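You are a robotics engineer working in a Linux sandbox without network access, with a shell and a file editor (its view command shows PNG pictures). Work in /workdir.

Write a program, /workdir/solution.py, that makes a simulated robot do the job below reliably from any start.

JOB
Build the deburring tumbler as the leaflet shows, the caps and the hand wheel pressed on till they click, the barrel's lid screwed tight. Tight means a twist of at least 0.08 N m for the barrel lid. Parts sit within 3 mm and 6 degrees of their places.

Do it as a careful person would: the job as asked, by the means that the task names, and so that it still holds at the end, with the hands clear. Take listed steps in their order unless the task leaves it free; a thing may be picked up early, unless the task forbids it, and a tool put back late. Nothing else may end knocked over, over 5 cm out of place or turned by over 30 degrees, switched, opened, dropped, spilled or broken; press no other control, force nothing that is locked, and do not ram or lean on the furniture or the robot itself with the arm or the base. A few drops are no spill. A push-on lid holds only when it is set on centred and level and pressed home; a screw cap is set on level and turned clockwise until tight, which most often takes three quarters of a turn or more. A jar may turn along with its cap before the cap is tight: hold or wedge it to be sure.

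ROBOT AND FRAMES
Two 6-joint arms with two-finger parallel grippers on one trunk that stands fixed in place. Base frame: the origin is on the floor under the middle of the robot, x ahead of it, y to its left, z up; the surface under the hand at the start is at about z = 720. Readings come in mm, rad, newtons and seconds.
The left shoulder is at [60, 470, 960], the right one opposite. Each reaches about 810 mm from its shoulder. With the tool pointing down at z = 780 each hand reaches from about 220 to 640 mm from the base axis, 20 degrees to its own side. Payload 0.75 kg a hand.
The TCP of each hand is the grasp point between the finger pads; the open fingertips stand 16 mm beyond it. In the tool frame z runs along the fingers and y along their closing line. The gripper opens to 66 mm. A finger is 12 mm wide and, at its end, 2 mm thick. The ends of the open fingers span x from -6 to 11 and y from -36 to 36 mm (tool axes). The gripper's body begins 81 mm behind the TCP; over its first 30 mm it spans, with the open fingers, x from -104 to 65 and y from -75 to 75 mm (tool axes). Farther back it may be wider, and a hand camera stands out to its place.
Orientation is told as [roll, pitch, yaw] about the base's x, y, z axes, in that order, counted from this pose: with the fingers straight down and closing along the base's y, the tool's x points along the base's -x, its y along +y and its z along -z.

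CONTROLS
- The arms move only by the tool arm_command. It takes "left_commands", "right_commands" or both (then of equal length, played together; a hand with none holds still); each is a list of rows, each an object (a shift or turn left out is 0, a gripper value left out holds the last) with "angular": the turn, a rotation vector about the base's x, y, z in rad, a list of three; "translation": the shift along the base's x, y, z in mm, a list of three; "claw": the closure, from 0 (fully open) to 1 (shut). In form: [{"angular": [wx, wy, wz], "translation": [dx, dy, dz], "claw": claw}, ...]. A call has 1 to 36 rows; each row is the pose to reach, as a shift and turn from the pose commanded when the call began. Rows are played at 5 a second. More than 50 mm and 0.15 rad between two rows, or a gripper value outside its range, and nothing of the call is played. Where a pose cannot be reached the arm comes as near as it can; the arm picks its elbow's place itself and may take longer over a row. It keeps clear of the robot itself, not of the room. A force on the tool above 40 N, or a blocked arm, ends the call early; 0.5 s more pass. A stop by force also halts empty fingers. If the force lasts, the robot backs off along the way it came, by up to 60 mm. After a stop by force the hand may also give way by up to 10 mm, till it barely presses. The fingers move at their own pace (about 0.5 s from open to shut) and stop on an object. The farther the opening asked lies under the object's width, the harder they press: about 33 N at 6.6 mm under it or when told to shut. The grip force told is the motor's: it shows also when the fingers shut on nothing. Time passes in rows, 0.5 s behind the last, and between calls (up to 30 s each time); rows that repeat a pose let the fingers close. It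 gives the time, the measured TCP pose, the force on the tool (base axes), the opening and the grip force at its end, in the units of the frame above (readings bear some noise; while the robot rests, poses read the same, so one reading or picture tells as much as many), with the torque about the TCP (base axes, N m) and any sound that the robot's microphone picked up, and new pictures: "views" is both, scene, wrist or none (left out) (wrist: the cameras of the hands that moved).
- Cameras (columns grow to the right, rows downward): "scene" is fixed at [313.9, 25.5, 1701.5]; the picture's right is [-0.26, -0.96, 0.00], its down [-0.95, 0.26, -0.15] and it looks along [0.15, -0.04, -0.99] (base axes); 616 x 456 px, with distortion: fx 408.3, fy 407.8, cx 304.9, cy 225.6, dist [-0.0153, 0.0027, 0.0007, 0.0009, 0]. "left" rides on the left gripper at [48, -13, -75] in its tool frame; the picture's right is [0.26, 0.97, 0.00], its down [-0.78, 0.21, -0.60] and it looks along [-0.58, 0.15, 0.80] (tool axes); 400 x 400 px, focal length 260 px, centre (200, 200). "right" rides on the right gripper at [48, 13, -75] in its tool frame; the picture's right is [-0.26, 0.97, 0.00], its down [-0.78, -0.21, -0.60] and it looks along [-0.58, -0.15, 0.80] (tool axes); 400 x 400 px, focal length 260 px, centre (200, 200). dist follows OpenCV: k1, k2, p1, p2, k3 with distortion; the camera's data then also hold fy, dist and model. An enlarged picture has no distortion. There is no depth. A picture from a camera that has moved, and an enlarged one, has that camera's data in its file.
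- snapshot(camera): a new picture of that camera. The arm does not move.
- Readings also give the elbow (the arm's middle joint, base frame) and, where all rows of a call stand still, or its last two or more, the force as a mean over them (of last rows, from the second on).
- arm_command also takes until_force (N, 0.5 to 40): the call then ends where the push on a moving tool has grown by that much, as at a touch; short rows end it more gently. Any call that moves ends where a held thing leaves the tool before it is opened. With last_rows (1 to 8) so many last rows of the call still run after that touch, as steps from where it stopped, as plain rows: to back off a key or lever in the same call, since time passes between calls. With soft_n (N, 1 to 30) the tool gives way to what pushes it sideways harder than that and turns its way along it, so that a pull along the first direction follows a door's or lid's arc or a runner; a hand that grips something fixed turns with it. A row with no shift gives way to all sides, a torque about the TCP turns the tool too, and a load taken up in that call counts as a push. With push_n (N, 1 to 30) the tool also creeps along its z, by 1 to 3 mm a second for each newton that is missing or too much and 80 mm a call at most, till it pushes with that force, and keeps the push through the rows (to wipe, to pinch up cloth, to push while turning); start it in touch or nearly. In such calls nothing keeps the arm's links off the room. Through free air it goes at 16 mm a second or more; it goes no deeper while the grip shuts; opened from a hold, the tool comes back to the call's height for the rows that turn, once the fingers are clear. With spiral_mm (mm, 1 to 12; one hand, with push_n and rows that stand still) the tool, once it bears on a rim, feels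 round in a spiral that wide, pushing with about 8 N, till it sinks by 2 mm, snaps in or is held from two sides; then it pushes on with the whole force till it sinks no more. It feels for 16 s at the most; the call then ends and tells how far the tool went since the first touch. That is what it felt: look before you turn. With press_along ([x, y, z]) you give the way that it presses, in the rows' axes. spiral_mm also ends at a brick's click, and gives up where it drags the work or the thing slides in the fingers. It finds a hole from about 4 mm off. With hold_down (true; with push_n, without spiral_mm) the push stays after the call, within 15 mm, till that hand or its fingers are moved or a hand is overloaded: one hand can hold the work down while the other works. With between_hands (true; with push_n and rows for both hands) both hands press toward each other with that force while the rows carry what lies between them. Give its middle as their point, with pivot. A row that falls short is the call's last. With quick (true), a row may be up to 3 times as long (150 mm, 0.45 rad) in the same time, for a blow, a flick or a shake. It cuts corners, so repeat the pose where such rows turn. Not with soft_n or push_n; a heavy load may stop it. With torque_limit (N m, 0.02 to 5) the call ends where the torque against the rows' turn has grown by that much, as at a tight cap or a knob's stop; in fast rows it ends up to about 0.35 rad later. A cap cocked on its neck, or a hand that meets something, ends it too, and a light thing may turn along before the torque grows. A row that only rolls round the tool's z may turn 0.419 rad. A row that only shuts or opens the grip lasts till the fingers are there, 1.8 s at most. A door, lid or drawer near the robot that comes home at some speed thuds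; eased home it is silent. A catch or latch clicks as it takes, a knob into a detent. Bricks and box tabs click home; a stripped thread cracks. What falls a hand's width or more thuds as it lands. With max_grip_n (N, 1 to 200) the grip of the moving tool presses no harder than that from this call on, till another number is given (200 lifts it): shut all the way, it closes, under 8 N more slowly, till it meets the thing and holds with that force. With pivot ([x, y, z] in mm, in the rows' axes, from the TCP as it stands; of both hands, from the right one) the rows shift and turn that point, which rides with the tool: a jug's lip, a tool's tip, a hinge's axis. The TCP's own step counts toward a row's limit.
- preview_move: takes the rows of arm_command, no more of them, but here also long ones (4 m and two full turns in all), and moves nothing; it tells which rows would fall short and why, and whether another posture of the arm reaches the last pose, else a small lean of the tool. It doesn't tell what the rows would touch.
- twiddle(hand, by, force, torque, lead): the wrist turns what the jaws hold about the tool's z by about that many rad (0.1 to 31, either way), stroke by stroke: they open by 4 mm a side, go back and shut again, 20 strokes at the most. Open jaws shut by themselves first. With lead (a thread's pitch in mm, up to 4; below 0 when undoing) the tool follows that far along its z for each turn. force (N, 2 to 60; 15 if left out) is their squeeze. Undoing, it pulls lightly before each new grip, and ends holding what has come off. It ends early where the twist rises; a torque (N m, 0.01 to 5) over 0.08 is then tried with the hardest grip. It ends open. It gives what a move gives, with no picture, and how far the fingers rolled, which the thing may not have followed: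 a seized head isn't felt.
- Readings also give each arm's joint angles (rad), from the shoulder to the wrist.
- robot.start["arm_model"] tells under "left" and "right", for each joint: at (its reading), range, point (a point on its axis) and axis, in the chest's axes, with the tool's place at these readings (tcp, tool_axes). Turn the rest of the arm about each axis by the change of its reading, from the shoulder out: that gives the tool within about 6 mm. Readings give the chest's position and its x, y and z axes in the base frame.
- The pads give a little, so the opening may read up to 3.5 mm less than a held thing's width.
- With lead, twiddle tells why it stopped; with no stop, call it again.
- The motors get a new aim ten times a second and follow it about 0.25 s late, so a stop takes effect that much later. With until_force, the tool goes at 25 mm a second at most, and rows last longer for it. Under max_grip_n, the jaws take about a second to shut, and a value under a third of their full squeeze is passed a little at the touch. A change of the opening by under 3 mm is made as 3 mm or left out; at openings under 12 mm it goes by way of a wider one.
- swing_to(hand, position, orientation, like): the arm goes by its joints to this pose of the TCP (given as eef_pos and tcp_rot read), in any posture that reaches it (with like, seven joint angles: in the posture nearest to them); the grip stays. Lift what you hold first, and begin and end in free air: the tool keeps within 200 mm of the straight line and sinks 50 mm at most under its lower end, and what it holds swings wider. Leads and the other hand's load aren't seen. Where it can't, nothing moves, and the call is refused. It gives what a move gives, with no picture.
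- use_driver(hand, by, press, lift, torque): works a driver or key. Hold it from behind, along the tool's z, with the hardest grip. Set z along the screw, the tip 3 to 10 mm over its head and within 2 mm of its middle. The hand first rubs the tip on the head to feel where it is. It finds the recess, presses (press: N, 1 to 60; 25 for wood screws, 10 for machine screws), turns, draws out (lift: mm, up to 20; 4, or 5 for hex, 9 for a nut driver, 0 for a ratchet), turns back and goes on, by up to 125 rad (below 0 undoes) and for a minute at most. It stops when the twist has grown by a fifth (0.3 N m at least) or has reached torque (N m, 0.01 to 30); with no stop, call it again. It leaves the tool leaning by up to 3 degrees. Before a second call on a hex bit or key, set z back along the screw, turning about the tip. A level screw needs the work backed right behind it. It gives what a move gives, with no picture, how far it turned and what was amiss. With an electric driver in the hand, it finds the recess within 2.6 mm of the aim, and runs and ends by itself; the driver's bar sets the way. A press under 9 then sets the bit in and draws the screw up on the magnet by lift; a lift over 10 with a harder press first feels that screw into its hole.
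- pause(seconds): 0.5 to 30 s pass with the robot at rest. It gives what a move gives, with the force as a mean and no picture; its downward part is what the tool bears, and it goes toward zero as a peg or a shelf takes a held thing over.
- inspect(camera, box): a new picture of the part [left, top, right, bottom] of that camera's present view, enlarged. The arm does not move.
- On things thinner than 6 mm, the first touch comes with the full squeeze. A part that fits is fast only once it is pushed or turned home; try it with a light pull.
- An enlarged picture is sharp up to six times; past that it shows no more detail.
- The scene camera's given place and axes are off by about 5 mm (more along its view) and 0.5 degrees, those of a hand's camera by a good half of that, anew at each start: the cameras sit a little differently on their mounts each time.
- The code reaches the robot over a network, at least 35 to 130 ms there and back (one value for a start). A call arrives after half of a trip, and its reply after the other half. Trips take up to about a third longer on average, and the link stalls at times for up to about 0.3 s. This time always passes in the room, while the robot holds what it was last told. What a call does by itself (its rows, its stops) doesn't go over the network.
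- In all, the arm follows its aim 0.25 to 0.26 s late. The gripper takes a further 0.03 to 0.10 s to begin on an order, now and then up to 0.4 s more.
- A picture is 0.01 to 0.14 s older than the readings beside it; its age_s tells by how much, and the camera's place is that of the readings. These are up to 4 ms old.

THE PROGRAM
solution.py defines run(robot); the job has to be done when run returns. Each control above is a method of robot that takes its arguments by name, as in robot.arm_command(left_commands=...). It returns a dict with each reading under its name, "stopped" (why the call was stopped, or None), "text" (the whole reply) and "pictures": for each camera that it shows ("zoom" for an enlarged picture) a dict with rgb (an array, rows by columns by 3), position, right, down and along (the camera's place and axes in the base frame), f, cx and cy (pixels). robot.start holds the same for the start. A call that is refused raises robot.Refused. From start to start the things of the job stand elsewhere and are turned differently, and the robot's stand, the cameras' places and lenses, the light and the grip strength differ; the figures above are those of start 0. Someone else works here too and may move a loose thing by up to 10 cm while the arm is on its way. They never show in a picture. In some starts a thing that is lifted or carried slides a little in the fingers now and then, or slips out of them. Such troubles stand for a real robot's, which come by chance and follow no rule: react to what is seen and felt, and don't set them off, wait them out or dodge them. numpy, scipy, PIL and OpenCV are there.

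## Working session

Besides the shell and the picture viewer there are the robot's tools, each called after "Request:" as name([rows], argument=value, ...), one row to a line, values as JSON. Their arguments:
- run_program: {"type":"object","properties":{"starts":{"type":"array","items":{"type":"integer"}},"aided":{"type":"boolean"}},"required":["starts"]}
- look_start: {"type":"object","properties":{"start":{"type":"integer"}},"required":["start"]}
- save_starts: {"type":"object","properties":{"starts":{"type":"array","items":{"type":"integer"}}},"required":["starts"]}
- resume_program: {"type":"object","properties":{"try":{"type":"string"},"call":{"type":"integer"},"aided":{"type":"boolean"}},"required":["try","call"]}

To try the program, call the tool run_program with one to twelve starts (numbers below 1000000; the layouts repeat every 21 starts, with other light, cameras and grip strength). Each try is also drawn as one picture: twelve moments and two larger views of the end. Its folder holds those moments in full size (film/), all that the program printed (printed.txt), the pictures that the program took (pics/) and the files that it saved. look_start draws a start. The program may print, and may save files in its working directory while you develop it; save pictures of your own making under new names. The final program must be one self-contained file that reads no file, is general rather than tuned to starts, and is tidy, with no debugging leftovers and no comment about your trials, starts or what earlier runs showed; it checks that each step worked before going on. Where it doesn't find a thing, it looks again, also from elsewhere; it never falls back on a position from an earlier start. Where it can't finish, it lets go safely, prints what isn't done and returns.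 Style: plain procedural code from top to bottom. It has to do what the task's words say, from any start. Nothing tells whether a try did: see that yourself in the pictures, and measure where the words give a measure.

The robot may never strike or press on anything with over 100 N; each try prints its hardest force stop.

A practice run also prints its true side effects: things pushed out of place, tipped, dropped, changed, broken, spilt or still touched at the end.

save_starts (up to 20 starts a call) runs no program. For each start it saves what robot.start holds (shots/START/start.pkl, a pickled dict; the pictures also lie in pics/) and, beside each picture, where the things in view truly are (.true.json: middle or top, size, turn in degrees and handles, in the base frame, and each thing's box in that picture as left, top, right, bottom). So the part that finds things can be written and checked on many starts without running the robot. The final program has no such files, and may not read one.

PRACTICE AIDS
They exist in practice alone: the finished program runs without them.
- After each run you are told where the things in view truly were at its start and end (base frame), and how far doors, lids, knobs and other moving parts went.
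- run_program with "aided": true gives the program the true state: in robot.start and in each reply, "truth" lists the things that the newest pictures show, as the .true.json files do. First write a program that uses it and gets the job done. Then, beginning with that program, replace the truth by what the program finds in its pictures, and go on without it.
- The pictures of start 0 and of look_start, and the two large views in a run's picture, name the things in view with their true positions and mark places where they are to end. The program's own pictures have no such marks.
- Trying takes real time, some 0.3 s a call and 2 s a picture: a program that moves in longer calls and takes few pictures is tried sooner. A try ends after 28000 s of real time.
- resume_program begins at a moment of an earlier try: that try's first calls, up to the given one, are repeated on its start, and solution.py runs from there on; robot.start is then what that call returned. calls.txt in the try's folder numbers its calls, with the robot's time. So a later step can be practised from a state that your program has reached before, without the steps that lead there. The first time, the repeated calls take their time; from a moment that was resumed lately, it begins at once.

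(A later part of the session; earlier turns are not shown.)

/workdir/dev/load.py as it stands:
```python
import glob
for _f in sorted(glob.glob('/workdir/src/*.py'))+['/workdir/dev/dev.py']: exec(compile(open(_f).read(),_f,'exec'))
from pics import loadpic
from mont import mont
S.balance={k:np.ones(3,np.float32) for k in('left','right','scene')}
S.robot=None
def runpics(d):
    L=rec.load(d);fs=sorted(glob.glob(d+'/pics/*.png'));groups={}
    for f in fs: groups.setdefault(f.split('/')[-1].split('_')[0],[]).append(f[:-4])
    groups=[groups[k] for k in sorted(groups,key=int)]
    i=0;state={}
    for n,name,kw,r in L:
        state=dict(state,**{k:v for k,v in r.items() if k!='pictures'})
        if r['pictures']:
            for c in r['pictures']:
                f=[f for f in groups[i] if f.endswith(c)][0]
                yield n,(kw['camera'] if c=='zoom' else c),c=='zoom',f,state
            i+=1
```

Request:
run_program(starts=[297,298,299,300,301,302,303,304,305,306,307,308], aided=false)

```text
start 297: the program ran to its end; ended at 969 s after 768 calls; force stops 0; side effects: none; picture: runs/068_start297/film.png
truly, at the start (base frame, mm): chip pan middle [430.0, -8.0, 730.0], turned -131.0 degrees; bearing block middle [564.0, 188.0, 743.0], turned -124.0 degrees; bearing block middle [559.0, 124.0, 743.0], turned -124.0 degrees; bearing block middle [494.0, 49.0, 743.0], turned -128.0 degrees; bearing block middle [515.0, 82.0, 743.0], turned -104.0 degrees; drive roller middle [583.0, -188.0, 740.0], turned 138.0 degrees; idle roller middle [627.0, -213.0, 740.0], turned 138.0 degrees; tumbler barrel middle [668.0, -62.0, 769.0], turned 80.0 degrees; bearing cap middle [241.0, -203.0, 726.0], turned -177.0 degrees; bearing cap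 middle [333.0, -40.0, 726.0], turned -140.0 degrees; bearing cap middle [291.0, -82.0, 726.0], turned -125.0 degrees; bearing cap middle [335.0, -110.0, 726.0], turned -161.0 degrees; hand wheel middle [386.0, -250.0, 729.0], turned 21.0 degrees; barrel lid middle [346.0, -299.0, 727.0], turned 53.0 degrees; tumbler base middle [491.0, -110.0, 730.0], turned -135.0 degrees; roller rest middle [608.0, -196.0, 731.0], turned -132.0 degrees
truly, at the end (base frame, mm): chip pan middle [491.0, -110.0, 740.0], turned -135.0 degrees; bearing block middle [558.0, -74.0, 753.0], turned -135.0 degrees; bearing block middle [456.0, -175.0, 753.0], turned -135.0 degrees; bearing block middle [425.0, -145.0, 753.0], turned -135.0 degrees; bearing block middle [527.0, -44.0, 753.0], turned -135.0 degrees; drive roller middle [469.0, -102.0, 767.0], turned 135.0 degrees; idle roller middle [506.0, -124.0, 767.0], turned -45.0 degrees; tumbler barrel middle [496.0, -105.0, 797.0], turned -45.0 degrees; bearing cap middle [527.0, -44.0, 773.0], turned 45.0 degrees; bearing cap middle [425.0, -145.0, 773.0], turned -135.0 degrees; bearing cap middle [456.0, -175.0, 773.0], turned -135.0 degrees; bearing cap middle [558.0, -74.0, 773.0], turned -135.0 degrees; hand wheel middle [405.0, -166.0, 767.0], turned 135.0 degrees; barrel lid middle [528.0, -73.0, 797.0], turned 135.0 degrees; leaflet middle [710.0, -328.0, 853.0], turned -135.0 degrees; tumbler base middle [491.0, -110.0, 730.0], turned -135.0 degrees
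The tumbler is built.

start 298: the program ran to its end; ended at 1011 s after 789 calls; force stops 0; side effects: none; picture: runs/068_start298/film.png
truly, at the start (base frame, mm): chip pan middle [360.0, -35.0, 730.0], turned -137.0 degrees; bearing block middle [620.0, 134.0, 743.0], turned -154.0 degrees; bearing block middle [493.0, 90.0, 743.0], turned -117.0 degrees; bearing block middle [579.0, 100.0, 743.0], turned -120.0 degrees; bearing block middle [550.0, 56.0, 743.0], turned -107.0 degrees; drive roller middle [629.0, -131.0, 740.0], turned 139.0 degrees; idle roller middle [674.0, -155.0, 740.0], turned 139.0 degrees; tumbler barrel middle [634.0, 6.0, 769.0], turned 60.0 degrees; bearing cap middle [288.0, -260.0, 726.0], turned -151.0 degrees; bearing cap middle [291.0, -114.0, 726.0], turned -119.0 degrees; bearing cap middle [298.0, -197.0, 726.0], turned -99.0 degrees; bearing cap middle [385.0, -202.0, 726.0], turned -131.0 degrees; hand wheel middle [543.0, -256.0, 729.0], turned 56.0 degrees; barrel lid middle [419.0, -288.0, 727.0], turned 34.0 degrees; leaflet middle [703.0, -325.0, 853.0], turned -136.0 degrees; tumbler base middle [491.0, -110.0, 730.0], turned -135.0 degrees
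truly, at the end (base frame, mm): chip pan middle [491.0, -108.0, 740.0], turned -135.0 degrees; bearing block middle [455.0, -176.0, 753.0], turned -135.0 degrees; bearing block middle [557.0, -74.0, 753.0], turned -135.0 degrees; bearing block middle [527.0, -43.0, 753.0], turned -135.0 degrees; bearing block middle [426.0, -145.0, 753.0], turned -135.0 degrees; drive roller middle [468.0, -102.0, 767.0], turned 135.0 degrees; idle roller middle [507.0, -125.0, 767.0], turned 135.0 degrees; tumbler barrel middle [496.0, -105.0, 797.0], turned 142.0 degrees; bearing cap middle [527.0, -43.0, 773.0], turned 45.0 degrees; bearing cap middle [426.0, -145.0, 773.0], turned -135.0 degrees; bearing cap middle [455.0, -176.0, 773.0], turned -135.0 degrees; bearing cap middle [557.0, -74.0, 773.0], turned -135.0 degrees; hand wheel middle [405.0, -165.0, 767.0], turned -45.0 degrees; barrel lid middle [527.0, -74.0, 797.0], turned 135.0 degrees; leaflet middle [703.0, -325.0, 853.0], turned -136.0 degrees; tumbler base middle [491.0, -110.0, 730.0], turned -135.0 degrees
The tumbler is built.

start 299: the program ran to its end; ended at 1003 s after 775 calls; force stops 0; side effects: none; picture: runs/068_start299/film.png
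truly, at the start (base frame, mm): chip pan middle [426.0, 12.0, 730.0], turned -134.0 degrees; bearing block middle [562.0, 150.0, 743.0], turned -115.0 degrees; bearing block middle [519.0, 102.0, 743.0], turned -143.0 degrees; bearing block middle [601.0, 116.0, 743.0], turned -137.0 degrees; bearing block middle [541.0, 60.0, 743.0], turned -129.0 degrees; drive roller middle [587.0, -165.0, 740.0], turned 137.0 degrees; idle roller middle [631.0, -192.0, 740.0], turned 137.0 degrees; tumbler barrel middle [658.0, 15.0, 769.0], turned 77.0 degrees; bearing cap middle [244.0, -158.0, 726.0], turned -144.0 degrees; bearing cap middle [282.0, -89.0, 726.0], turned -124.0 degrees; bearing cap middle [326.0, -209.0, 726.0], turned -115.0 degrees; bearing cap middle [346.0, -128.0, 726.0], turned -148.0 degrees; hand wheel middle [500.0, -274.0, 729.0], turned 75.0 degrees; barrel lid middle [349.0, -287.0, 727.0], turned 76.0 degrees; tumbler base middle [491.0, -110.0, 730.0], turned -135.0 degrees; leaflet middle [684.0, -344.0, 853.0], turned -134.0 degrees
truly, at the end (base frame, mm): chip pan middle [490.0, -110.0, 740.0], turned -135.0 degrees; bearing block middle [557.0, -74.0, 753.0], turned -135.0 degrees; bearing block middle [527.0, -44.0, 753.0], turned -135.0 degrees; bearing block middle [425.0, -146.0, 753.0], turned -135.0 degrees; bearing block middle [455.0, -176.0, 753.0], turned -135.0 degrees; drive roller middle [468.0, -102.0, 767.0], turned 135.0 degrees; idle roller middle [507.0, -125.0, 767.0], turned -45.0 degrees; tumbler barrel middle [496.0, -105.0, 797.0], turned -45.0 degrees; bearing cap middle [455.0, -176.0, 773.0], turned 45.0 degrees; bearing cap middle [425.0, -146.0, 773.0], turned -135.0 degrees; bearing cap middle [557.0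, -74.0, 773.0], turned 45.0 degrees; bearing cap middle [527.0, -44.0, 773.0], turned -135.0 degrees; hand wheel middle [405.0, -165.0, 767.0], turned 135.0 degrees; barrel lid middle [527.0, -74.0, 797.0], turned 135.0 degrees; leaflet middle [684.0, -344.0, 853.0], turned -134.0 degrees; tumbler base middle [491.0, -110.0, 730.0], turned -135.0 degrees
The tumbler is built.

start 300: the program ran to its end; ended at 88 s after 163 calls; force stops 0; side effects: none; picture: runs/068_start300/film.png
truly, at the start (base frame, mm): chip pan middle [417.0, -20.0, 730.0], turned -123.0 degrees; bearing block middle [522.0, 30.0, 743.0], turned -127.0 degrees; bearing block middle [533.0, 120.0, 743.0], turned -133.0 degrees; bearing block middle [623.0, 96.0, 743.0], turned -122.0 degrees; bearing block middle [583.0, -10.0, 743.0], turned -129.0 degrees; drive roller middle [566.0, -197.0, 740.0], turned 140.0 degrees; idle roller middle [611.0, -221.0, 740.0], turned 140.0 degrees; tumbler barrel middle [649.0, -44.0, 769.0], turned 34.0 degrees; bearing cap middle [251.0, -231.0, 726.0], turned -123.0 degrees; bearing cap middle [349.0, -80.0, 726.0], turned -97.0 degrees; bearing cap middle [313.0, -193.0, 726.0], turned -141.0 degrees; bearing cap middle [346.0, -149.0, 726.0], turned -168.0 degrees; hand wheel middle [396.0, -236.0, 729.0], turned 59.0 degrees; barrel lid middle [344.0, -277.0, 727.0], turned 71.0 degrees; tumbler base middle [491.0, -110.0, 730.0], turned -135.0 degrees; roller rest middle [592.0, -204.0, 731.0], turned -130.0 degrees
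truly, at the end (base frame, mm): chip pan middle [477.0, 51.0, 730.0], turned -124.0 degrees; bearing block middle [522.0, 30.0, 743.0], turned -127.0 degrees; bearing block middle [533.0, 120.0, 743.0], turned -133.0 degrees; bearing block middle [623.0, 96.0, 743.0], turned -122.0 degrees; bearing block middle [583.0, -10.0, 743.0], turned -129.0 degrees; drive roller middle [566.0, -197.0, 740.0], turned 140.0 degrees; idle roller middle [611.0, -221.0, 740.0], turned 140.0 degrees; tumbler barrel middle [649.0, -44.0, 769.0], turned 34.0 degrees; bearing cap middle [251.0, -231.0, 726.0], turned -123.0 degrees; bearing cap middle [349.0, -80.0, 726.0], turned -97.0 degrees; bearing cap middle [313.0, -193.0, 726.0], turned -141.0 degrees; bearing cap middle [346.0, -149.0, 726.0], turned -168.0 degrees; hand wheel middle [396.0, -236.0, 729.0], turned 59.0 degrees; barrel lid middle [344.0, -277.0, 727.0], turned 71.0 degrees; roller rest middle [592.0, -204.0, 731.0], turned -130.0 degrees; leaflet middle [710.0, -328.0, 853.0], turned -135.0 degrees
Trouble: the pan is not where it was
Trouble: no grip takes the pan to its place
Trouble: no grip takes the pan to its place
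Trouble: no grip takes the pan to its place
Trouble: no grip takes the pan to its place
Trouble: no grip takes the pan to its place
Not done: pan, block, block, block, block, drive, idle, cap, cap, cap, cap, wheel, barrel, lid

start 301: the program ran to its end; ended at 1014 s after 785 calls; force stops 0; side effects: none; picture: runs/068_start301/film.png
truly, at the start (base frame, mm): chip pan middle [427.0, 27.0, 730.0], turned -140.0 degrees; bearing block middle [595.0, 145.0, 743.0], turned -112.0 degrees; bearing block middle [539.0, 115.0, 743.0], turned -132.0 degrees; bearing block middle [637.0, 100.0, 743.0], turned -150.0 degrees; bearing block middle [584.0, 45.0, 743.0], turned -135.0 degrees; drive roller middle [563.0, -203.0, 740.0], turned 149.0 degrees; idle roller middle [611.0, -219.0, 740.0], turned 149.0 degrees; tumbler barrel middle [662.0, -75.0, 769.0], turned 22.0 degrees; bearing cap middle [266.0, -222.0, 726.0], turned -143.0 degrees; bearing cap middle [363.0, -75.0, 726.0], turned -118.0 degrees; bearing cap middle [290.0, -179.0, 726.0], turned -160.0 degrees; bearing cap middle [331.0, -208.0, 726.0], turned -142.0 degrees; hand wheel middle [375.0, -259.0, 729.0], turned 55.0 degrees; barrel lid middle [400.0, -333.0, 727.0], turned 34.0 degrees; tumbler base middle [491.0, -110.0, 730.0], turned -135.0 degrees; roller rest middle [589.0, -206.0, 731.0], turned -121.0 degrees
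truly, at the end (base frame, mm): chip pan middle [491.0, -108.0, 740.0], turned -135.0 degrees; bearing block middle [456.0, -176.0, 753.0], turned -135.0 degrees; bearing block middle [558.0, -74.0, 753.0], turned -135.0 degrees; bearing block middle [527.0, -44.0, 753.0], turned -135.0 degrees; bearing block middle [425.0, -146.0, 753.0], turned -135.0 degrees; drive roller middle [468.0, -103.0, 767.0], turned 135.0 degrees; idle roller middle [507.0, -125.0, 767.0], turned -45.0 degrees; tumbler barrel middle [496.0, -105.0, 797.0], turned 135.0 degrees; bearing cap middle [527.0, -44.0, 773.0], turned 45.0 degrees; bearing cap middle [456.0, -176.0, 773.0], turned -135.0 degrees; bearing cap middle [425.0, -146.0, 773.0], turned 45.0 degrees; bearing cap middle [558.0, -74.0, 773.0], turned -135.0 degrees; hand wheel middle [405.0, -166.0, 767.0], turned 135.0 degrees; barrel lid middle [528.0, -74.0, 797.0], turned 135.0 degrees; roller rest middle [589.0, -206.0, 731.0], turned -121.0 degrees; leaflet middle [710.0, -328.0, 853.0], turned -135.0 degrees
Trouble: the cap 4 is not where it was
The tumbler is built.

start 302: the program ran to its end; ended at 986 s after 750 calls; force stops 0; side effects: none; picture: runs/068_start302/film.png
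truly, at the start (base frame, mm): chip pan middle [436.0, 8.0, 730.0], turned -133.0 degrees; bearing block middle [599.0, 143.0, 743.0], turned -146.0 degrees; bearing block middle [481.0, 91.0, 743.0], turned -134.0 degrees; bearing block middle [543.0, 134.0, 743.0], turned -161.0 degrees; bearing block middle [584.0, 78.0, 743.0], turned -155.0 degrees; drive roller middle [607.0, -130.0, 740.0], turned 137.0 degrees; idle roller middle [652.0, -156.0, 740.0], turned 137.0 degrees; tumbler barrel middle [614.0, -3.0, 769.0], turned 31.0 degrees; bearing cap middle [242.0, -186.0, 726.0], turned -140.0 degrees; bearing cap middle [343.0, -42.0, 726.0], turned -150.0 degrees; bearing cap middle [390.0, -309.0, 726.0], turned -119.0 degrees; bearing cap middle [330.0, -153.0, 726.0], turned -155.0 degrees; hand wheel middle [377.0, -240.0, 729.0], turned 27.0 degrees; barrel lid middle [514.0, -294.0, 727.0], turned 31.0 degrees; tumbler base middle [491.0, -110.0, 730.0], turned -135.0 degrees; roller rest middle [633.0, -138.0, 731.0], turned -133.0 degrees
truly, at the end (base frame, mm): chip pan middle [491.0, -109.0, 740.0], turned -135.0 degrees; bearing block middle [456.0, -176.0, 753.0], turned -135.0 degrees; bearing block middle [557.0, -74.0, 753.0], turned -135.0 degrees; bearing block middle [527.0, -43.0, 753.0], turned -135.0 degrees; bearing block middle [425.0, -146.0, 753.0], turned -135.0 degrees; drive roller middle [469.0, -102.0, 767.0], turned 135.0 degrees; idle roller middle [506.0, -124.0, 767.0], turned -45.0 degrees; tumbler barrel middle [495.0, -106.0, 797.0], turned 135.0 degrees; bearing cap middle [456.0, -176.0, 773.0], turned 45.0 degrees; bearing cap middle [425.0, -146.0, 773.0], turned -135.0 degrees; bearing cap middle [557.0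, -74.0, 773.0], turned 45.0 degrees; bearing cap middle [527.0, -43.0, 773.0], turned -135.0 degrees; hand wheel middle [405.0, -165.0, 767.0], turned 135.0 degrees; barrel lid middle [526.0, -74.0, 797.0], turned 135.0 degrees; leaflet middle [699.0, -324.0, 853.0], turned -136.0 degrees; tumbler base middle [491.0, -110.0, 730.0], turned -135.0 degrees
The tumbler is built.

start 303: the program ran to its end; ended at 1059 s after 749 calls; force stops 0; side effects: none; picture: runs/068_start303/film.png
truly, at the start (base frame, mm): chip pan middle [375.0, -38.0, 730.0], turned -149.0 degrees; bearing block middle [568.0, 115.0, 743.0], turned -160.0 degrees; bearing block middle [455.0, 80.0, 743.0], turned -139.0 degrees; bearing block middle [546.0, 16.0, 743.0], turned -127.0 degrees; bearing block middle [628.0, -33.0, 743.0], turned -157.0 degrees; drive roller middle [603.0, -135.0, 740.0], turned 131.0 degrees; idle roller middle [644.0, -166.0, 740.0], turned 131.0 degrees; tumbler barrel middle [648.0, 40.0, 769.0], turned 35.0 degrees; bearing cap middle [243.0, -228.0, 726.0], turned -135.0 degrees; bearing cap middle [261.0, -119.0, 726.0], turned -92.0 degrees; bearing cap middle [314.0, -273.0, 726.0], turned -122.0 degrees; bearing cap middle [348.0, -176.0, 726.0], turned -150.0 degrees; hand wheel middle [398.0, -236.0, 729.0], turned 66.0 degrees; barrel lid middle [396.0, -336.0, 727.0], turned 32.0 degrees; tumbler base middle [491.0, -110.0, 730.0], turned -135.0 degrees; leaflet middle [724.0, -294.0, 853.0], turned -136.0 degrees
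truly, at the end (base frame, mm): chip pan middle [491.0, -109.0, 740.0], turned -135.0 degrees; bearing block middle [528.0, -44.0, 753.0], turned -135.0 degrees; bearing block middle [558.0, -74.0, 753.0], turned -135.0 degrees; bearing block middle [456.0, -175.0, 753.0], turned -135.0 degrees; bearing block middle [425.0, -145.0, 753.0], turned -134.0 degrees; drive roller middle [469.0, -102.0, 767.0], turned 135.0 degrees; idle roller middle [507.0, -125.0, 767.0], turned -45.0 degrees; tumbler barrel middle [496.0, -106.0, 798.0], turned 135.0 degrees; bearing cap middle [456.0, -175.0, 773.0], turned 45.0 degrees; bearing cap middle [425.0, -145.0, 773.0], turned -134.0 degrees; bearing cap middle [558.0, -74.0, 773.0], turned 45.0 degrees; bearing cap middle [528.0, -44.0, 773.0], turned -135.0 degrees; hand wheel middle [406.0, -165.0, 767.0], turned 135.0 degrees; barrel lid middle [527.0, -74.0, 798.0], turned 135.0 degrees; tumbler base middle [491.0, -110.0, 730.0], turned -135.0 degrees; leaflet middle [724.0, -294.0, 853.0], turned -136.0 degrees
The tumbler is built.

start 304: the program ran to its end; ended at 1069 s after 801 calls; force stops 0; side effects: none; picture: runs/068_start304/film.png
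truly, at the start (base frame, mm): chip pan middle [379.0, -39.0, 730.0], turned -122.0 degrees; bearing block middle [468.0, 96.0, 743.0], turned -137.0 degrees; bearing block middle [593.0, 14.0, 743.0], turned -158.0 degrees; bearing block middle [551.0, 114.0, 743.0], turned -90.0 degrees; bearing block middle [507.0, 73.0, 743.0], turned -108.0 degrees; drive roller middle [617.0, -143.0, 740.0], turned 126.0 degrees; idle roller middle [656.0, -177.0, 740.0], turned 126.0 degrees; tumbler barrel middle [666.0, 59.0, 769.0], turned 63.0 degrees; bearing cap middle [232.0, -142.0, 726.0], turned -141.0 degrees; bearing cap middle [276.0, -111.0, 726.0], turned -127.0 degrees; bearing cap middle [366.0, -222.0, 726.0], turned -155.0 degrees; bearing cap middle [343.0, -149.0, 726.0], turned -128.0 degrees; hand wheel middle [485.0, -251.0, 729.0], turned 44.0 degrees; barrel lid middle [381.0, -330.0, 727.0], turned 29.0 degrees; tumbler base middle [491.0, -110.0, 730.0], turned -135.0 degrees; leaflet middle [710.0, -328.0, 853.0], turned -135.0 degrees
truly, at the end (base frame, mm): chip pan middle [491.0, -109.0, 740.0], turned -135.0 degrees; bearing block middle [558.0, -74.0, 753.0], turned -135.0 degrees; bearing block middle [426.0, -145.0, 753.0], turned -135.0 degrees; bearing block middle [456.0, -175.0, 753.0], turned -135.0 degrees; bearing block middle [527.0, -43.0, 753.0], turned -135.0 degrees; drive roller middle [468.0, -102.0, 767.0], turned 135.0 degrees; idle roller middle [507.0, -125.0, 767.0], turned -45.0 degrees; tumbler barrel middle [495.0, -105.0, 797.0], turned 135.0 degrees; bearing cap middle [426.0, -145.0, 773.0], turned 45.0 degrees; bearing cap middle [456.0, -175.0, 773.0], turned -135.0 degrees; bearing cap middle [558.0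, -74.0, 773.0], turned -135.0 degrees; bearing cap middle [527.0, -43.0, 773.0], turned -135.0 degrees; hand wheel middle [405.0, -165.0, 767.0], turned 135.0 degrees; barrel lid middle [527.0, -74.0, 797.0], turned 135.0 degrees; leaflet middle [710.0, -328.0, 853.0], turned -135.0 degrees; tumbler base middle [491.0, -110.0, 730.0], turned -135.0 degrees
The tumbler is built.

start 305: the program ran to its end; ended at 981 s after 751 calls; force stops 0; side effects: none; picture: runs/068_start305/film.png
truly, at the start (base frame, mm): chip pan middle [418.0, 5.0, 730.0], turned -124.0 degrees; bearing block middle [480.0, 73.0, 743.0], turned -101.0 degrees; bearing block middle [549.0, 118.0, 743.0], turned -135.0 degrees; bearing block middle [588.0, 93.0, 743.0], turned -111.0 degrees; bearing block middle [524.0, 25.0, 743.0], turned -136.0 degrees; drive roller middle [568.0, -199.0, 740.0], turned 144.0 degrees; idle roller middle [615.0, -220.0, 740.0], turned 144.0 degrees; tumbler barrel middle [642.0, -56.0, 769.0], turned 16.0 degrees; bearing cap middle [336.0, -76.0, 726.0], turned -165.0 degrees; bearing cap middle [269.0, -134.0, 726.0], turned -156.0 degrees; bearing cap middle [406.0, -213.0, 726.0], turned -160.0 degrees; bearing cap middle [312.0, -179.0, 726.0], turned -124.0 degrees; hand wheel middle [353.0, -254.0, 729.0], turned 36.0 degrees; barrel lid middle [439.0, -292.0, 727.0], turned 73.0 degrees; leaflet middle [710.0, -328.0, 853.0], turned -135.0 degrees; roller rest middle [594.0, -205.0, 731.0], turned -126.0 degrees
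truly, at the end (base frame, mm): chip pan middle [491.0, -109.0, 740.0], turned -135.0 degrees; bearing block middle [557.0, -74.0, 753.0], turned -135.0 degrees; bearing block middle [527.0, -44.0, 753.0], turned -135.0 degrees; bearing block middle [456.0, -176.0, 753.0], turned -135.0 degrees; bearing block middle [425.0, -146.0, 753.0], turned -135.0 degrees; drive roller middle [468.0, -103.0, 767.0], turned 135.0 degrees; idle roller middle [506.0, -126.0, 767.0], turned -45.0 degrees; tumbler barrel middle [495.0, -106.0, 797.0], turned 135.0 degrees; bearing cap middle [456.0, -176.0, 773.0], turned -135.0 degrees; bearing cap middle [425.0, -146.0, 773.0], turned 45.0 degrees; bearing cap middle [557.0, -74.0, 773.0], turned -135.0 degrees; bearing cap middle [527.0, -44.0, 773.0], turned -135.0 degrees; hand wheel middle [405.0, -166.0, 767.0], turned 135.0 degrees; barrel lid middle [527.0, -74.0, 797.0], turned 135.0 degrees; roller rest middle [594.0, -205.0, 731.0], turned -126.0 degrees; leaflet middle [710.0, -328.0, 853.0], turned -135.0 degrees
The tumbler is built.

start 306: the program ran to its end; ended at 982 s after 764 calls; force stops 0; side effects: none; picture: runs/068_start306/film.png
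truly, at the start (base frame, mm): chip pan middle [456.0, 26.0, 730.0], turned -136.0 degrees; bearing block middle [639.0, 122.0, 743.0], turned -109.0 degrees; bearing block middle [520.0, 108.0, 743.0], turned -116.0 degrees; bearing block middle [569.0, -11.0, 743.0], turned -120.0 degrees; bearing block middle [602.0, -37.0, 743.0], turned -127.0 degrees; drive roller middle [554.0, -189.0, 740.0], turned 132.0 degrees; idle roller middle [596.0, -219.0, 740.0], turned 132.0 degrees; tumbler barrel middle [692.0, -47.0, 769.0], turned 76.0 degrees; bearing cap middle [275.0, -171.0, 726.0], turned -164.0 degrees; bearing cap middle [321.0, -104.0, 726.0], turned -148.0 degrees; bearing cap middle [278.0, -244.0, 726.0], turned -167.0 degrees; bearing cap middle [335.0, -158.0, 726.0], turned -140.0 degrees; hand wheel middle [386.0, -227.0, 729.0], turned 66.0 degrees; barrel lid middle [458.0, -339.0, 727.0], turned 57.0 degrees; tumbler base middle [491.0, -110.0, 730.0], turned -135.0 degrees; roller rest middle [579.0, -200.0, 731.0], turned -138.0 degrees
truly, at the end (base frame, mm): chip pan middle [491.0, -110.0, 740.0], turned -135.0 degrees; bearing block middle [527.0, -44.0, 753.0], turned -135.0 degrees; bearing block middle [557.0, -74.0, 753.0], turned -135.0 degrees; bearing block middle [456.0, -176.0, 753.0], turned -135.0 degrees; bearing block middle [425.0, -145.0, 753.0], turned -135.0 degrees; drive roller middle [468.0, -102.0, 767.0], turned 135.0 degrees; idle roller middle [507.0, -124.0, 767.0], turned 135.0 degrees; tumbler barrel middle [495.0, -106.0, 797.0], turned -45.0 degrees; bearing cap middle [456.0, -176.0, 773.0], turned -135.0 degrees; bearing cap middle [425.0, -145.0, 773.0], turned -135.0 degrees; bearing cap middle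 [557.0, -74.0, 773.0], turned 45.0 degrees; bearing cap middle [527.0, -44.0, 773.0], turned -135.0 degrees; hand wheel middle [405.0, -165.0, 767.0], turned 135.0 degrees; barrel lid middle [526.0, -74.0, 797.0], turned 135.0 degrees; leaflet middle [691.0, -333.0, 853.0], turned -137.0 degrees; roller rest middle [580.0, -200.0, 731.0], turned -138.0 degrees
The tumbler is built.

start 307: the program ran to its end; ended at 1025 s after 749 calls; force stops 0; side effects: none; picture: runs/068_start307/film.png
truly, at the start (base frame, mm): chip pan middle [397.0, -32.0, 730.0], turned -144.0 degrees; bearing block middle [571.0, 183.0, 743.0], turned -96.0 degrees; bearing block middle [507.0, 125.0, 743.0], turned -148.0 degrees; bearing block middle [605.0, 127.0, 743.0], turned -120.0 degrees; bearing block middle [567.0, 97.0, 743.0], turned -105.0 degrees; drive roller middle [625.0, -139.0, 740.0], turned 152.0 degrees; idle roller middle [674.0, -152.0, 740.0], turned 152.0 degrees; tumbler barrel middle [667.0, 21.0, 769.0], turned 27.0 degrees; bearing cap middle [238.0, -227.0, 726.0], turned -125.0 degrees; bearing cap middle [307.0, -66.0, 726.0], turned -136.0 degrees; bearing cap middle [272.0, -124.0, 726.0], turned -153.0 degrees; bearing cap middle [342.0, -110.0, 726.0], turned -162.0 degrees; hand wheel middle [352.0, -267.0, 729.0], turned 38.0 degrees; barrel lid middle [473.0, -331.0, 727.0], turned 66.0 degrees; tumbler base middle [491.0, -110.0, 730.0], turned -135.0 degrees; leaflet middle [710.0, -328.0, 853.0], turned -135.0 degrees
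truly, at the end (base frame, mm): chip pan middle [491.0, -108.0, 740.0], turned -135.0 degrees; bearing block middle [527.0, -43.0, 753.0], turned -135.0 degrees; bearing block middle [557.0, -74.0, 753.0], turned -135.0 degrees; bearing block middle [426.0, -145.0, 753.0], turned -135.0 degrees; bearing block middle [455.0, -176.0, 753.0], turned -135.0 degrees; drive roller middle [469.0, -102.0, 767.0], turned 135.0 degrees; idle roller middle [507.0, -125.0, 767.0], turned -45.0 degrees; tumbler barrel middle [496.0, -105.0, 797.0], turned 135.0 degrees; bearing cap middle [557.0, -74.0, 773.0], turned 45.0 degrees; bearing cap middle [426.0, -145.0, 773.0], turned -135.0 degrees; bearing cap middle [455.0, -176.0, 773.0], turned 45.0 degrees; bearing cap middle [527.0, -43.0, 773.0], turned -135.0 degrees; hand wheel middle [406.0, -165.0, 767.0], turned 135.0 degrees; barrel lid middle [528.0, -74.0, 797.0], turned 135.0 degrees; leaflet middle [710.0, -328.0, 853.0], turned -135.0 degrees; tumbler base middle [491.0, -110.0, 730.0], turned -135.0 degrees
The tumbler is built.

start 308: the program ran to its end; ended at 1024 s after 769 calls; force stops 0; side effects: none; picture: runs/068_start308/film.png
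truly, at the start (base frame, mm): chip pan middle [439.0, 1.0, 730.0], turned -129.0 degrees; bearing block middle [672.0, 88.0, 743.0], turned -160.0 degrees; bearing block middle [484.0, 90.0, 743.0], turned -134.0 degrees; bearing block middle [573.0, 155.0, 743.0], turned -111.0 degrees; bearing block middle [559.0, 90.0, 743.0], turned -162.0 degrees; drive roller middle [538.0, -209.0, 740.0], turned 141.0 degrees; idle roller middle [584.0, -232.0, 740.0], turned 141.0 degrees; tumbler barrel middle [622.0, -43.0, 769.0], turned 39.0 degrees; bearing cap middle [236.0, -149.0, 726.0], turned -137.0 degrees; bearing cap middle [321.0, -86.0, 726.0], turned -105.0 degrees; bearing cap middle [320.0, -194.0, 726.0], turned -144.0 degrees; bearing cap middle [372.0, -167.0, 726.0], turned -158.0 degrees; hand wheel middle [377.0, -254.0, 729.0], turned 35.0 degrees; barrel lid middle [439.0, -348.0, 727.0], turned 54.0 degrees; tumbler base middle [491.0, -110.0, 730.0], turned -135.0 degrees; roller rest middle [564.0, -216.0, 731.0], turned -129.0 degrees
truly, at the end (base frame, mm): chip pan middle [492.0, -109.0, 740.0], turned -135.0 degrees; bearing block middle [558.0, -74.0, 753.0], turned -135.0 degrees; bearing block middle [527.0, -44.0, 753.0], turned -135.0 degrees; bearing block middle [456.0, -175.0, 753.0], turned -135.0 degrees; bearing block middle [425.0, -145.0, 753.0], turned -135.0 degrees; drive roller middle [469.0, -101.0, 767.0], turned 135.0 degrees; idle roller middle [507.0, -124.0, 767.0], turned 135.0 degrees; tumbler barrel middle [495.0, -106.0, 797.0], turned -45.0 degrees; bearing cap middle [425.0, -145.0, 773.0], turned 45.0 degrees; bearing cap middle [456.0, -175.0, 773.0], turned -135.0 degrees; bearing cap middle [527.0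, -44.0, 773.0], turned -135.0 degrees; bearing cap middle [558.0, -74.0, 773.0], turned -135.0 degrees; hand wheel middle [406.0, -165.0, 767.0], turned 135.0 degrees; barrel lid middle [527.0, -74.0, 797.0], turned 135.0 degrees; roller rest middle [564.0, -216.0, 731.0], turned -129.0 degrees; leaflet middle [696.0, -328.0, 853.0], turned -133.0 degrees
Trouble: the barrel is not where it was
The tumbler is built.
```

```bash
cd /workdir && ls runs/068_start300 runs/068_start300/pics | head -60; cat runs/068_start300/calls.txt | sed -n 55,100p | cut -c1-150
```

```text
runs/068_start300:
calls.txt
film
film.png
pics
printed.txt
solution.py

runs/068_start300/pics:
000_left.json
000_left.png
000_right.json
000_right.png
000_scene.json
000_scene.png
008_scene.json
008_scene.png
009_zoom.json
009_zoom.png
010_scene.json
010_scene.png
011_zoom.json
011_zoom.png
012_zoom.json
012_zoom.png
013_zoom.json
013_zoom.png
014_zoom.json
014_zoom.png
015_zoom.json
015_zoom.png
016_zoom.json
016_zoom.png
017_zoom.json
017_zoom.png
018_zoom.json
018_zoom.png
019_zoom.json
019_zoom.png
020_zoom.json
020_zoom.png
021_zoom.json
021_zoom.png
022_zoom.json
022_zoom.png
023_zoom.json
023_zoom.png
024_zoom.json
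024_zoom.png
025_zoom.json
025_zoom.png
026_zoom.json
026_zoom.png
027_zoom.json
027_zoom.png
028_zoom.json
028_zoom.png
029_zoom.json
029_zoom.png
030_zoom.json
55 47.4 s snapshot
56 49.1 s arm_command
57 49.2 s snapshot
58 52.9 s arm_command
59 53.0 s snapshot
60 53.1 s inspect
61 57.6 s arm_command
62 57.7 s snapshot
63 58.8 s arm_command
64 59.8 s arm_command
65 64.2 s arm_command
66 64.3 s inspect
67 64.5 s inspect
68 64.6 s inspect
69 64.8 s inspect
70 65.0 s inspect
71 65.1 s inspect
72 65.3 s inspect
73 65.5 s inspect
74 65.6 s inspect
75 65.8 s inspect
76 65.9 s inspect
77 66.1 s inspect
78 66.2 s inspect
79 66.4 s inspect
80 66.6 s inspect
81 66.7 s inspect
82 66.9 s inspect
83 67.0 s inspect
84 67.2 s inspect
85 67.4 s inspect
86 68.5 s arm_command
87 69.5 s arm_command
88 69.6 s inspect
89 69.8 s inspect
90 69.8 s inspect
91 70.0 s inspect
92 70.2 s inspect
93 70.4 s inspect
94 70.5 s inspect
95 70.7 s inspect
96 70.9 s inspect
97 71.0 s inspect
98 71.2 s inspect
99 71.4 s inspect
100 71.5 s inspect
```

View /workdir/runs/068_start300/film.png

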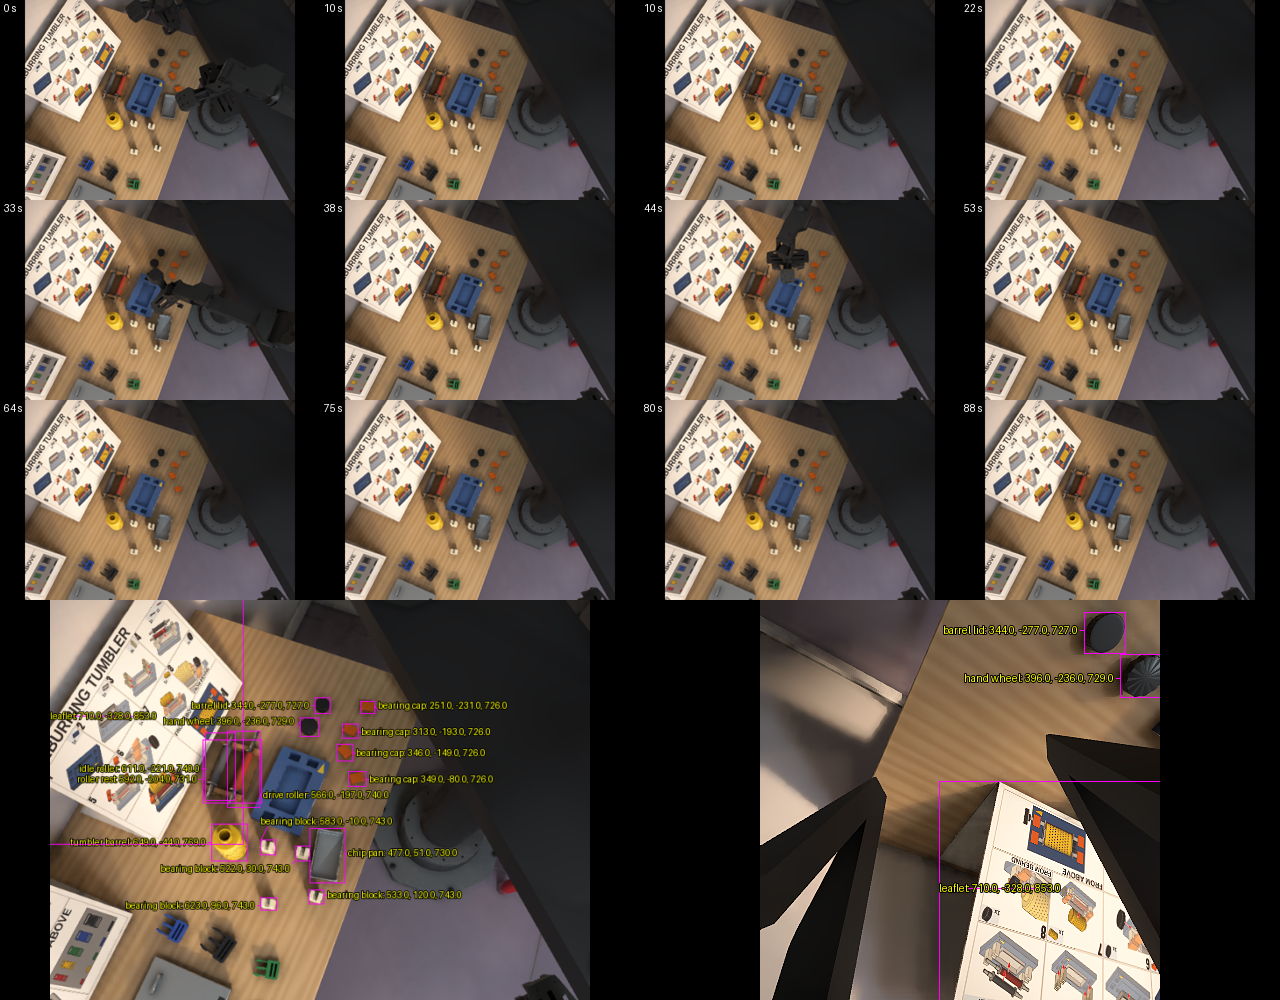

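```bash
cd /workdir && ls -t dev | head -60; nproc; cat dev/replay.py | head -60
```

```text
dev.py
__pycache__
fake0.py
replay.py
fake.py
load.py
vis0.py
pics.py
kin.py
lib0.py
rec.py
2
"""replays a recorded run with its own replies"""
exec(open('/workdir/dev/load.py').read())
class Stop(Exception): pass
class Replay:
    class Refused(Exception): pass
    def __init__(s,d,upto=10**9,hook=None):
        s.L=rec.load(d);s.upto=upto;s.n=0;s.P={}
        for n,c,z,f,st in runpics(d): s.P.setdefault(n,{})['zoom' if z else c]=f
        s.byn={n:(name,kw,q) for n,name,kw,q in s.L};s.start=s.reply(0)
    def reply(s,n): return dict(s.byn[n][2],pictures={c:loadpic(f) for c,f in s.P.get(n,{}).items()})
    def __getattr__(s,name):
        def call(**kw):
            if s.n>=s.upto or s.n+1 not in s.byn: raise Stop()
            mv=('arm_command','swing_to')
            if name in mv and s.byn[s.n+1][0] not in mv: return dict(s.last,pictures={})
            s.n+=1
            while s.byn[s.n][0]!=name and name not in mv:
                if s.byn[s.n][0] in mv: take_readings(s.byn[s.n][2])
                s.n+=1
            if s.byn[s.n][0] in mv: s.last=s.byn[s.n][2]
            return s.reply(s.n)
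        return call
def replay(d,upto,cp=None):
    import io;global LOG
    r=Replay(d,upto);old=LOG;LOG=io.StringIO()
    try:
        if cp:
            restore(r,f'{d}/{cp}')
            for todo in steps_left(): do_step(todo)
        else: run(r)
    except Stop: pass
    LOG=old;return r
def truth_of(r,n,what):
    return [t for t in r.byn[n][2].get('truth') or [] if t['name']==what]
```

```bash
cd /workdir && cat src/g_room.py; cat exp/full.py
```

```text
# ---------------------------------------------------------------- keeping clear of things

def cloud(shape):
    """Points all over a shape's surface."""
    if not hasattr(shape, "cloud"):
        points, gap = [], float(np.clip(shape.radius / 12, 3, 9))
        for body in shape.bodies:
            for a, b, c in body[ConvexHull(body).simplices]:
                count = int(max(norm(b - a), norm(c - a), norm(c - b)) / gap) + 1
                u, v = np.nonzero(np.add.outer(np.arange(count + 1), np.arange(count + 1)) <= count)
                points.append(a + np.outer(u, b - a) / count + np.outer(v, c - a) / count)
        points = np.vstack(points)
        shape.cloud = np.vstack([points[np.unique(np.round(points / gap), axis=0, return_index=True)[1]], *shape.bodies])
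    return shape.cloud


def carrier(name):
    while name is not None and name not in HANDS:
        name = S.things[name].parent
    return name


def obstacles(hand, ignore=()):
    """Shape, inverse pose and middle of everything that does not move with this hand."""
    return [(thing.shape, inverse(place(name)), middle(name)) for name, thing in S.things.items()
            if thing.shape and carrier(name) != hand and name not in ignore] + [S.trunk]


def gap_to(points, things, most=40.0):
    """How near the points come to the things, up to a limit."""
    low, high = points.min(0), points.max(0)
    for shape, back, centre in things:
        if norm(centre - np.clip(centre, low, high)) < shape.radius + most:
            near = points[((points - centre) ** 2).sum(1) < (shape.radius + max(most, 0)) ** 2]
            if len(near):
                local = apply(back, near)
                most = min([most] + [(local @ planes[:, :3].T + planes[:, 3]).max(1).min() for planes in shape.solids])
    return float(most)


def over_table(points):
    """How far the points keep above the table, or beyond its near edge."""
    local = apply(inverse(place("edge")), points)
    return np.maximum(local[:, 2], -local[:, 1] - 8).min()


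def hand_gaps(tool, width, things):
    """The room around the fingers and around the rest of the hand, in a pose of the tool."""
    fingers, body = apply(tool, cloud(finger_shape(round(width)))), apply(tool, cloud(HAND))
    return gap_to(fingers, things), min(gap_to(body, things), over_table(body))


def load_of(hand):
    return [name for name, thing in S.things.items() if thing.shape and carrier(name) == hand and name != hand
            and name != hand + " fingers"]


def travel(hand, target, claw=None, pace=30.0):
    """Goes to a pose in free air, on the lowest arc that keeps clear of everything."""
    take_aim(hand)
    arm = S.arms[hand]
    goal = joints_for(hand, target, np.zeros(6))
    points = np.vstack([cloud(HAND), cloud(finger_shape(round(arm.width))), cloud(finger_shape(66))]
                       + [apply(inverse(place(hand)) @ place(name), cloud(S.things[name].shape)) for name in load_of(hand)])
    things = obstacles(hand)

    def room(joints):
        moved = apply(forward(arm, joints + arm.offsets), points)
        return min(gap_to(moved, things, 30), over_table(moved))

    shares = np.linspace(0, 1, 25)
    onward = np.clip((shares - 0.08) / 0.84, 0, 1)
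    needed = np.minimum(22, np.minimum(room(arm.joints) + shares * 100, room(goal) + (1 - shares) * 100) - 3)
    best = None
    for lift in (0, 0.05, 0.1, 0.16, 0.24, 0.34):
        path = arm.joints + np.outer(onward if lift else shares, goal - arm.joints)
        path[:, 1] -= lift * np.sqrt(np.clip(np.minimum(shares, 1 - shares) / 0.25, 0, 1))
        short = max(need - room(joints) for joints, need in zip(path[1:-1], needed[1:-1]))
        if best is None or short < best[0]:
            best = short, path
        if short <= 0:
            break
    if best[0] > 14:
        raise Trouble(f"the {hand} arm has no free way to {np.round(target[:3, 3])}")
    follow(hand, best[1], pace, claw)


def park(hand):
    """Takes a hand out of the way, and out of the scene camera's sight of the table."""
    shoulder = S.arms[hand].shoulder
    target = pose(shoulder + [270, -40 * np.sign(shoulder[1]), 0], aimed(0, 0))
    if norm(place(hand)[:3, 3] - target[:3, 3]) > 40:
        travel(hand, target)


def gaze(hand, point, rotation, distance):
    """The tool's pose, with these axes, whose camera looks straight at the point."""
    camera = pose(rotation=rotation) @ S.things[hand + " camera"].local
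    return pose(point - camera[:3, 2] * distance - camera[:3, 3], rotation)


def easy_posture(hand, tool, reach=593.0, near=np.zeros(6)):
    """Joints for a pose well within reach, or None."""
    joints = posture(S.arms[hand], tool, near, reach, 0.005)
    return None if joints is None or abs(joints[3]) > 2.2 or joints[2] > 2.62 else joints
_run=run
_do_step=do_step
def do_step(todo):
    checkpoint(f"{[s is todo for s in STEPS].index(True):02d}{todo.part}_{S.robot.n}");_do_step(todo)
def run(robot):
    import traceback
    try: _run(rec.Rec(robot))
    except Exception: say(traceback.format_exc());raise
    say('END',time.process_time())
```

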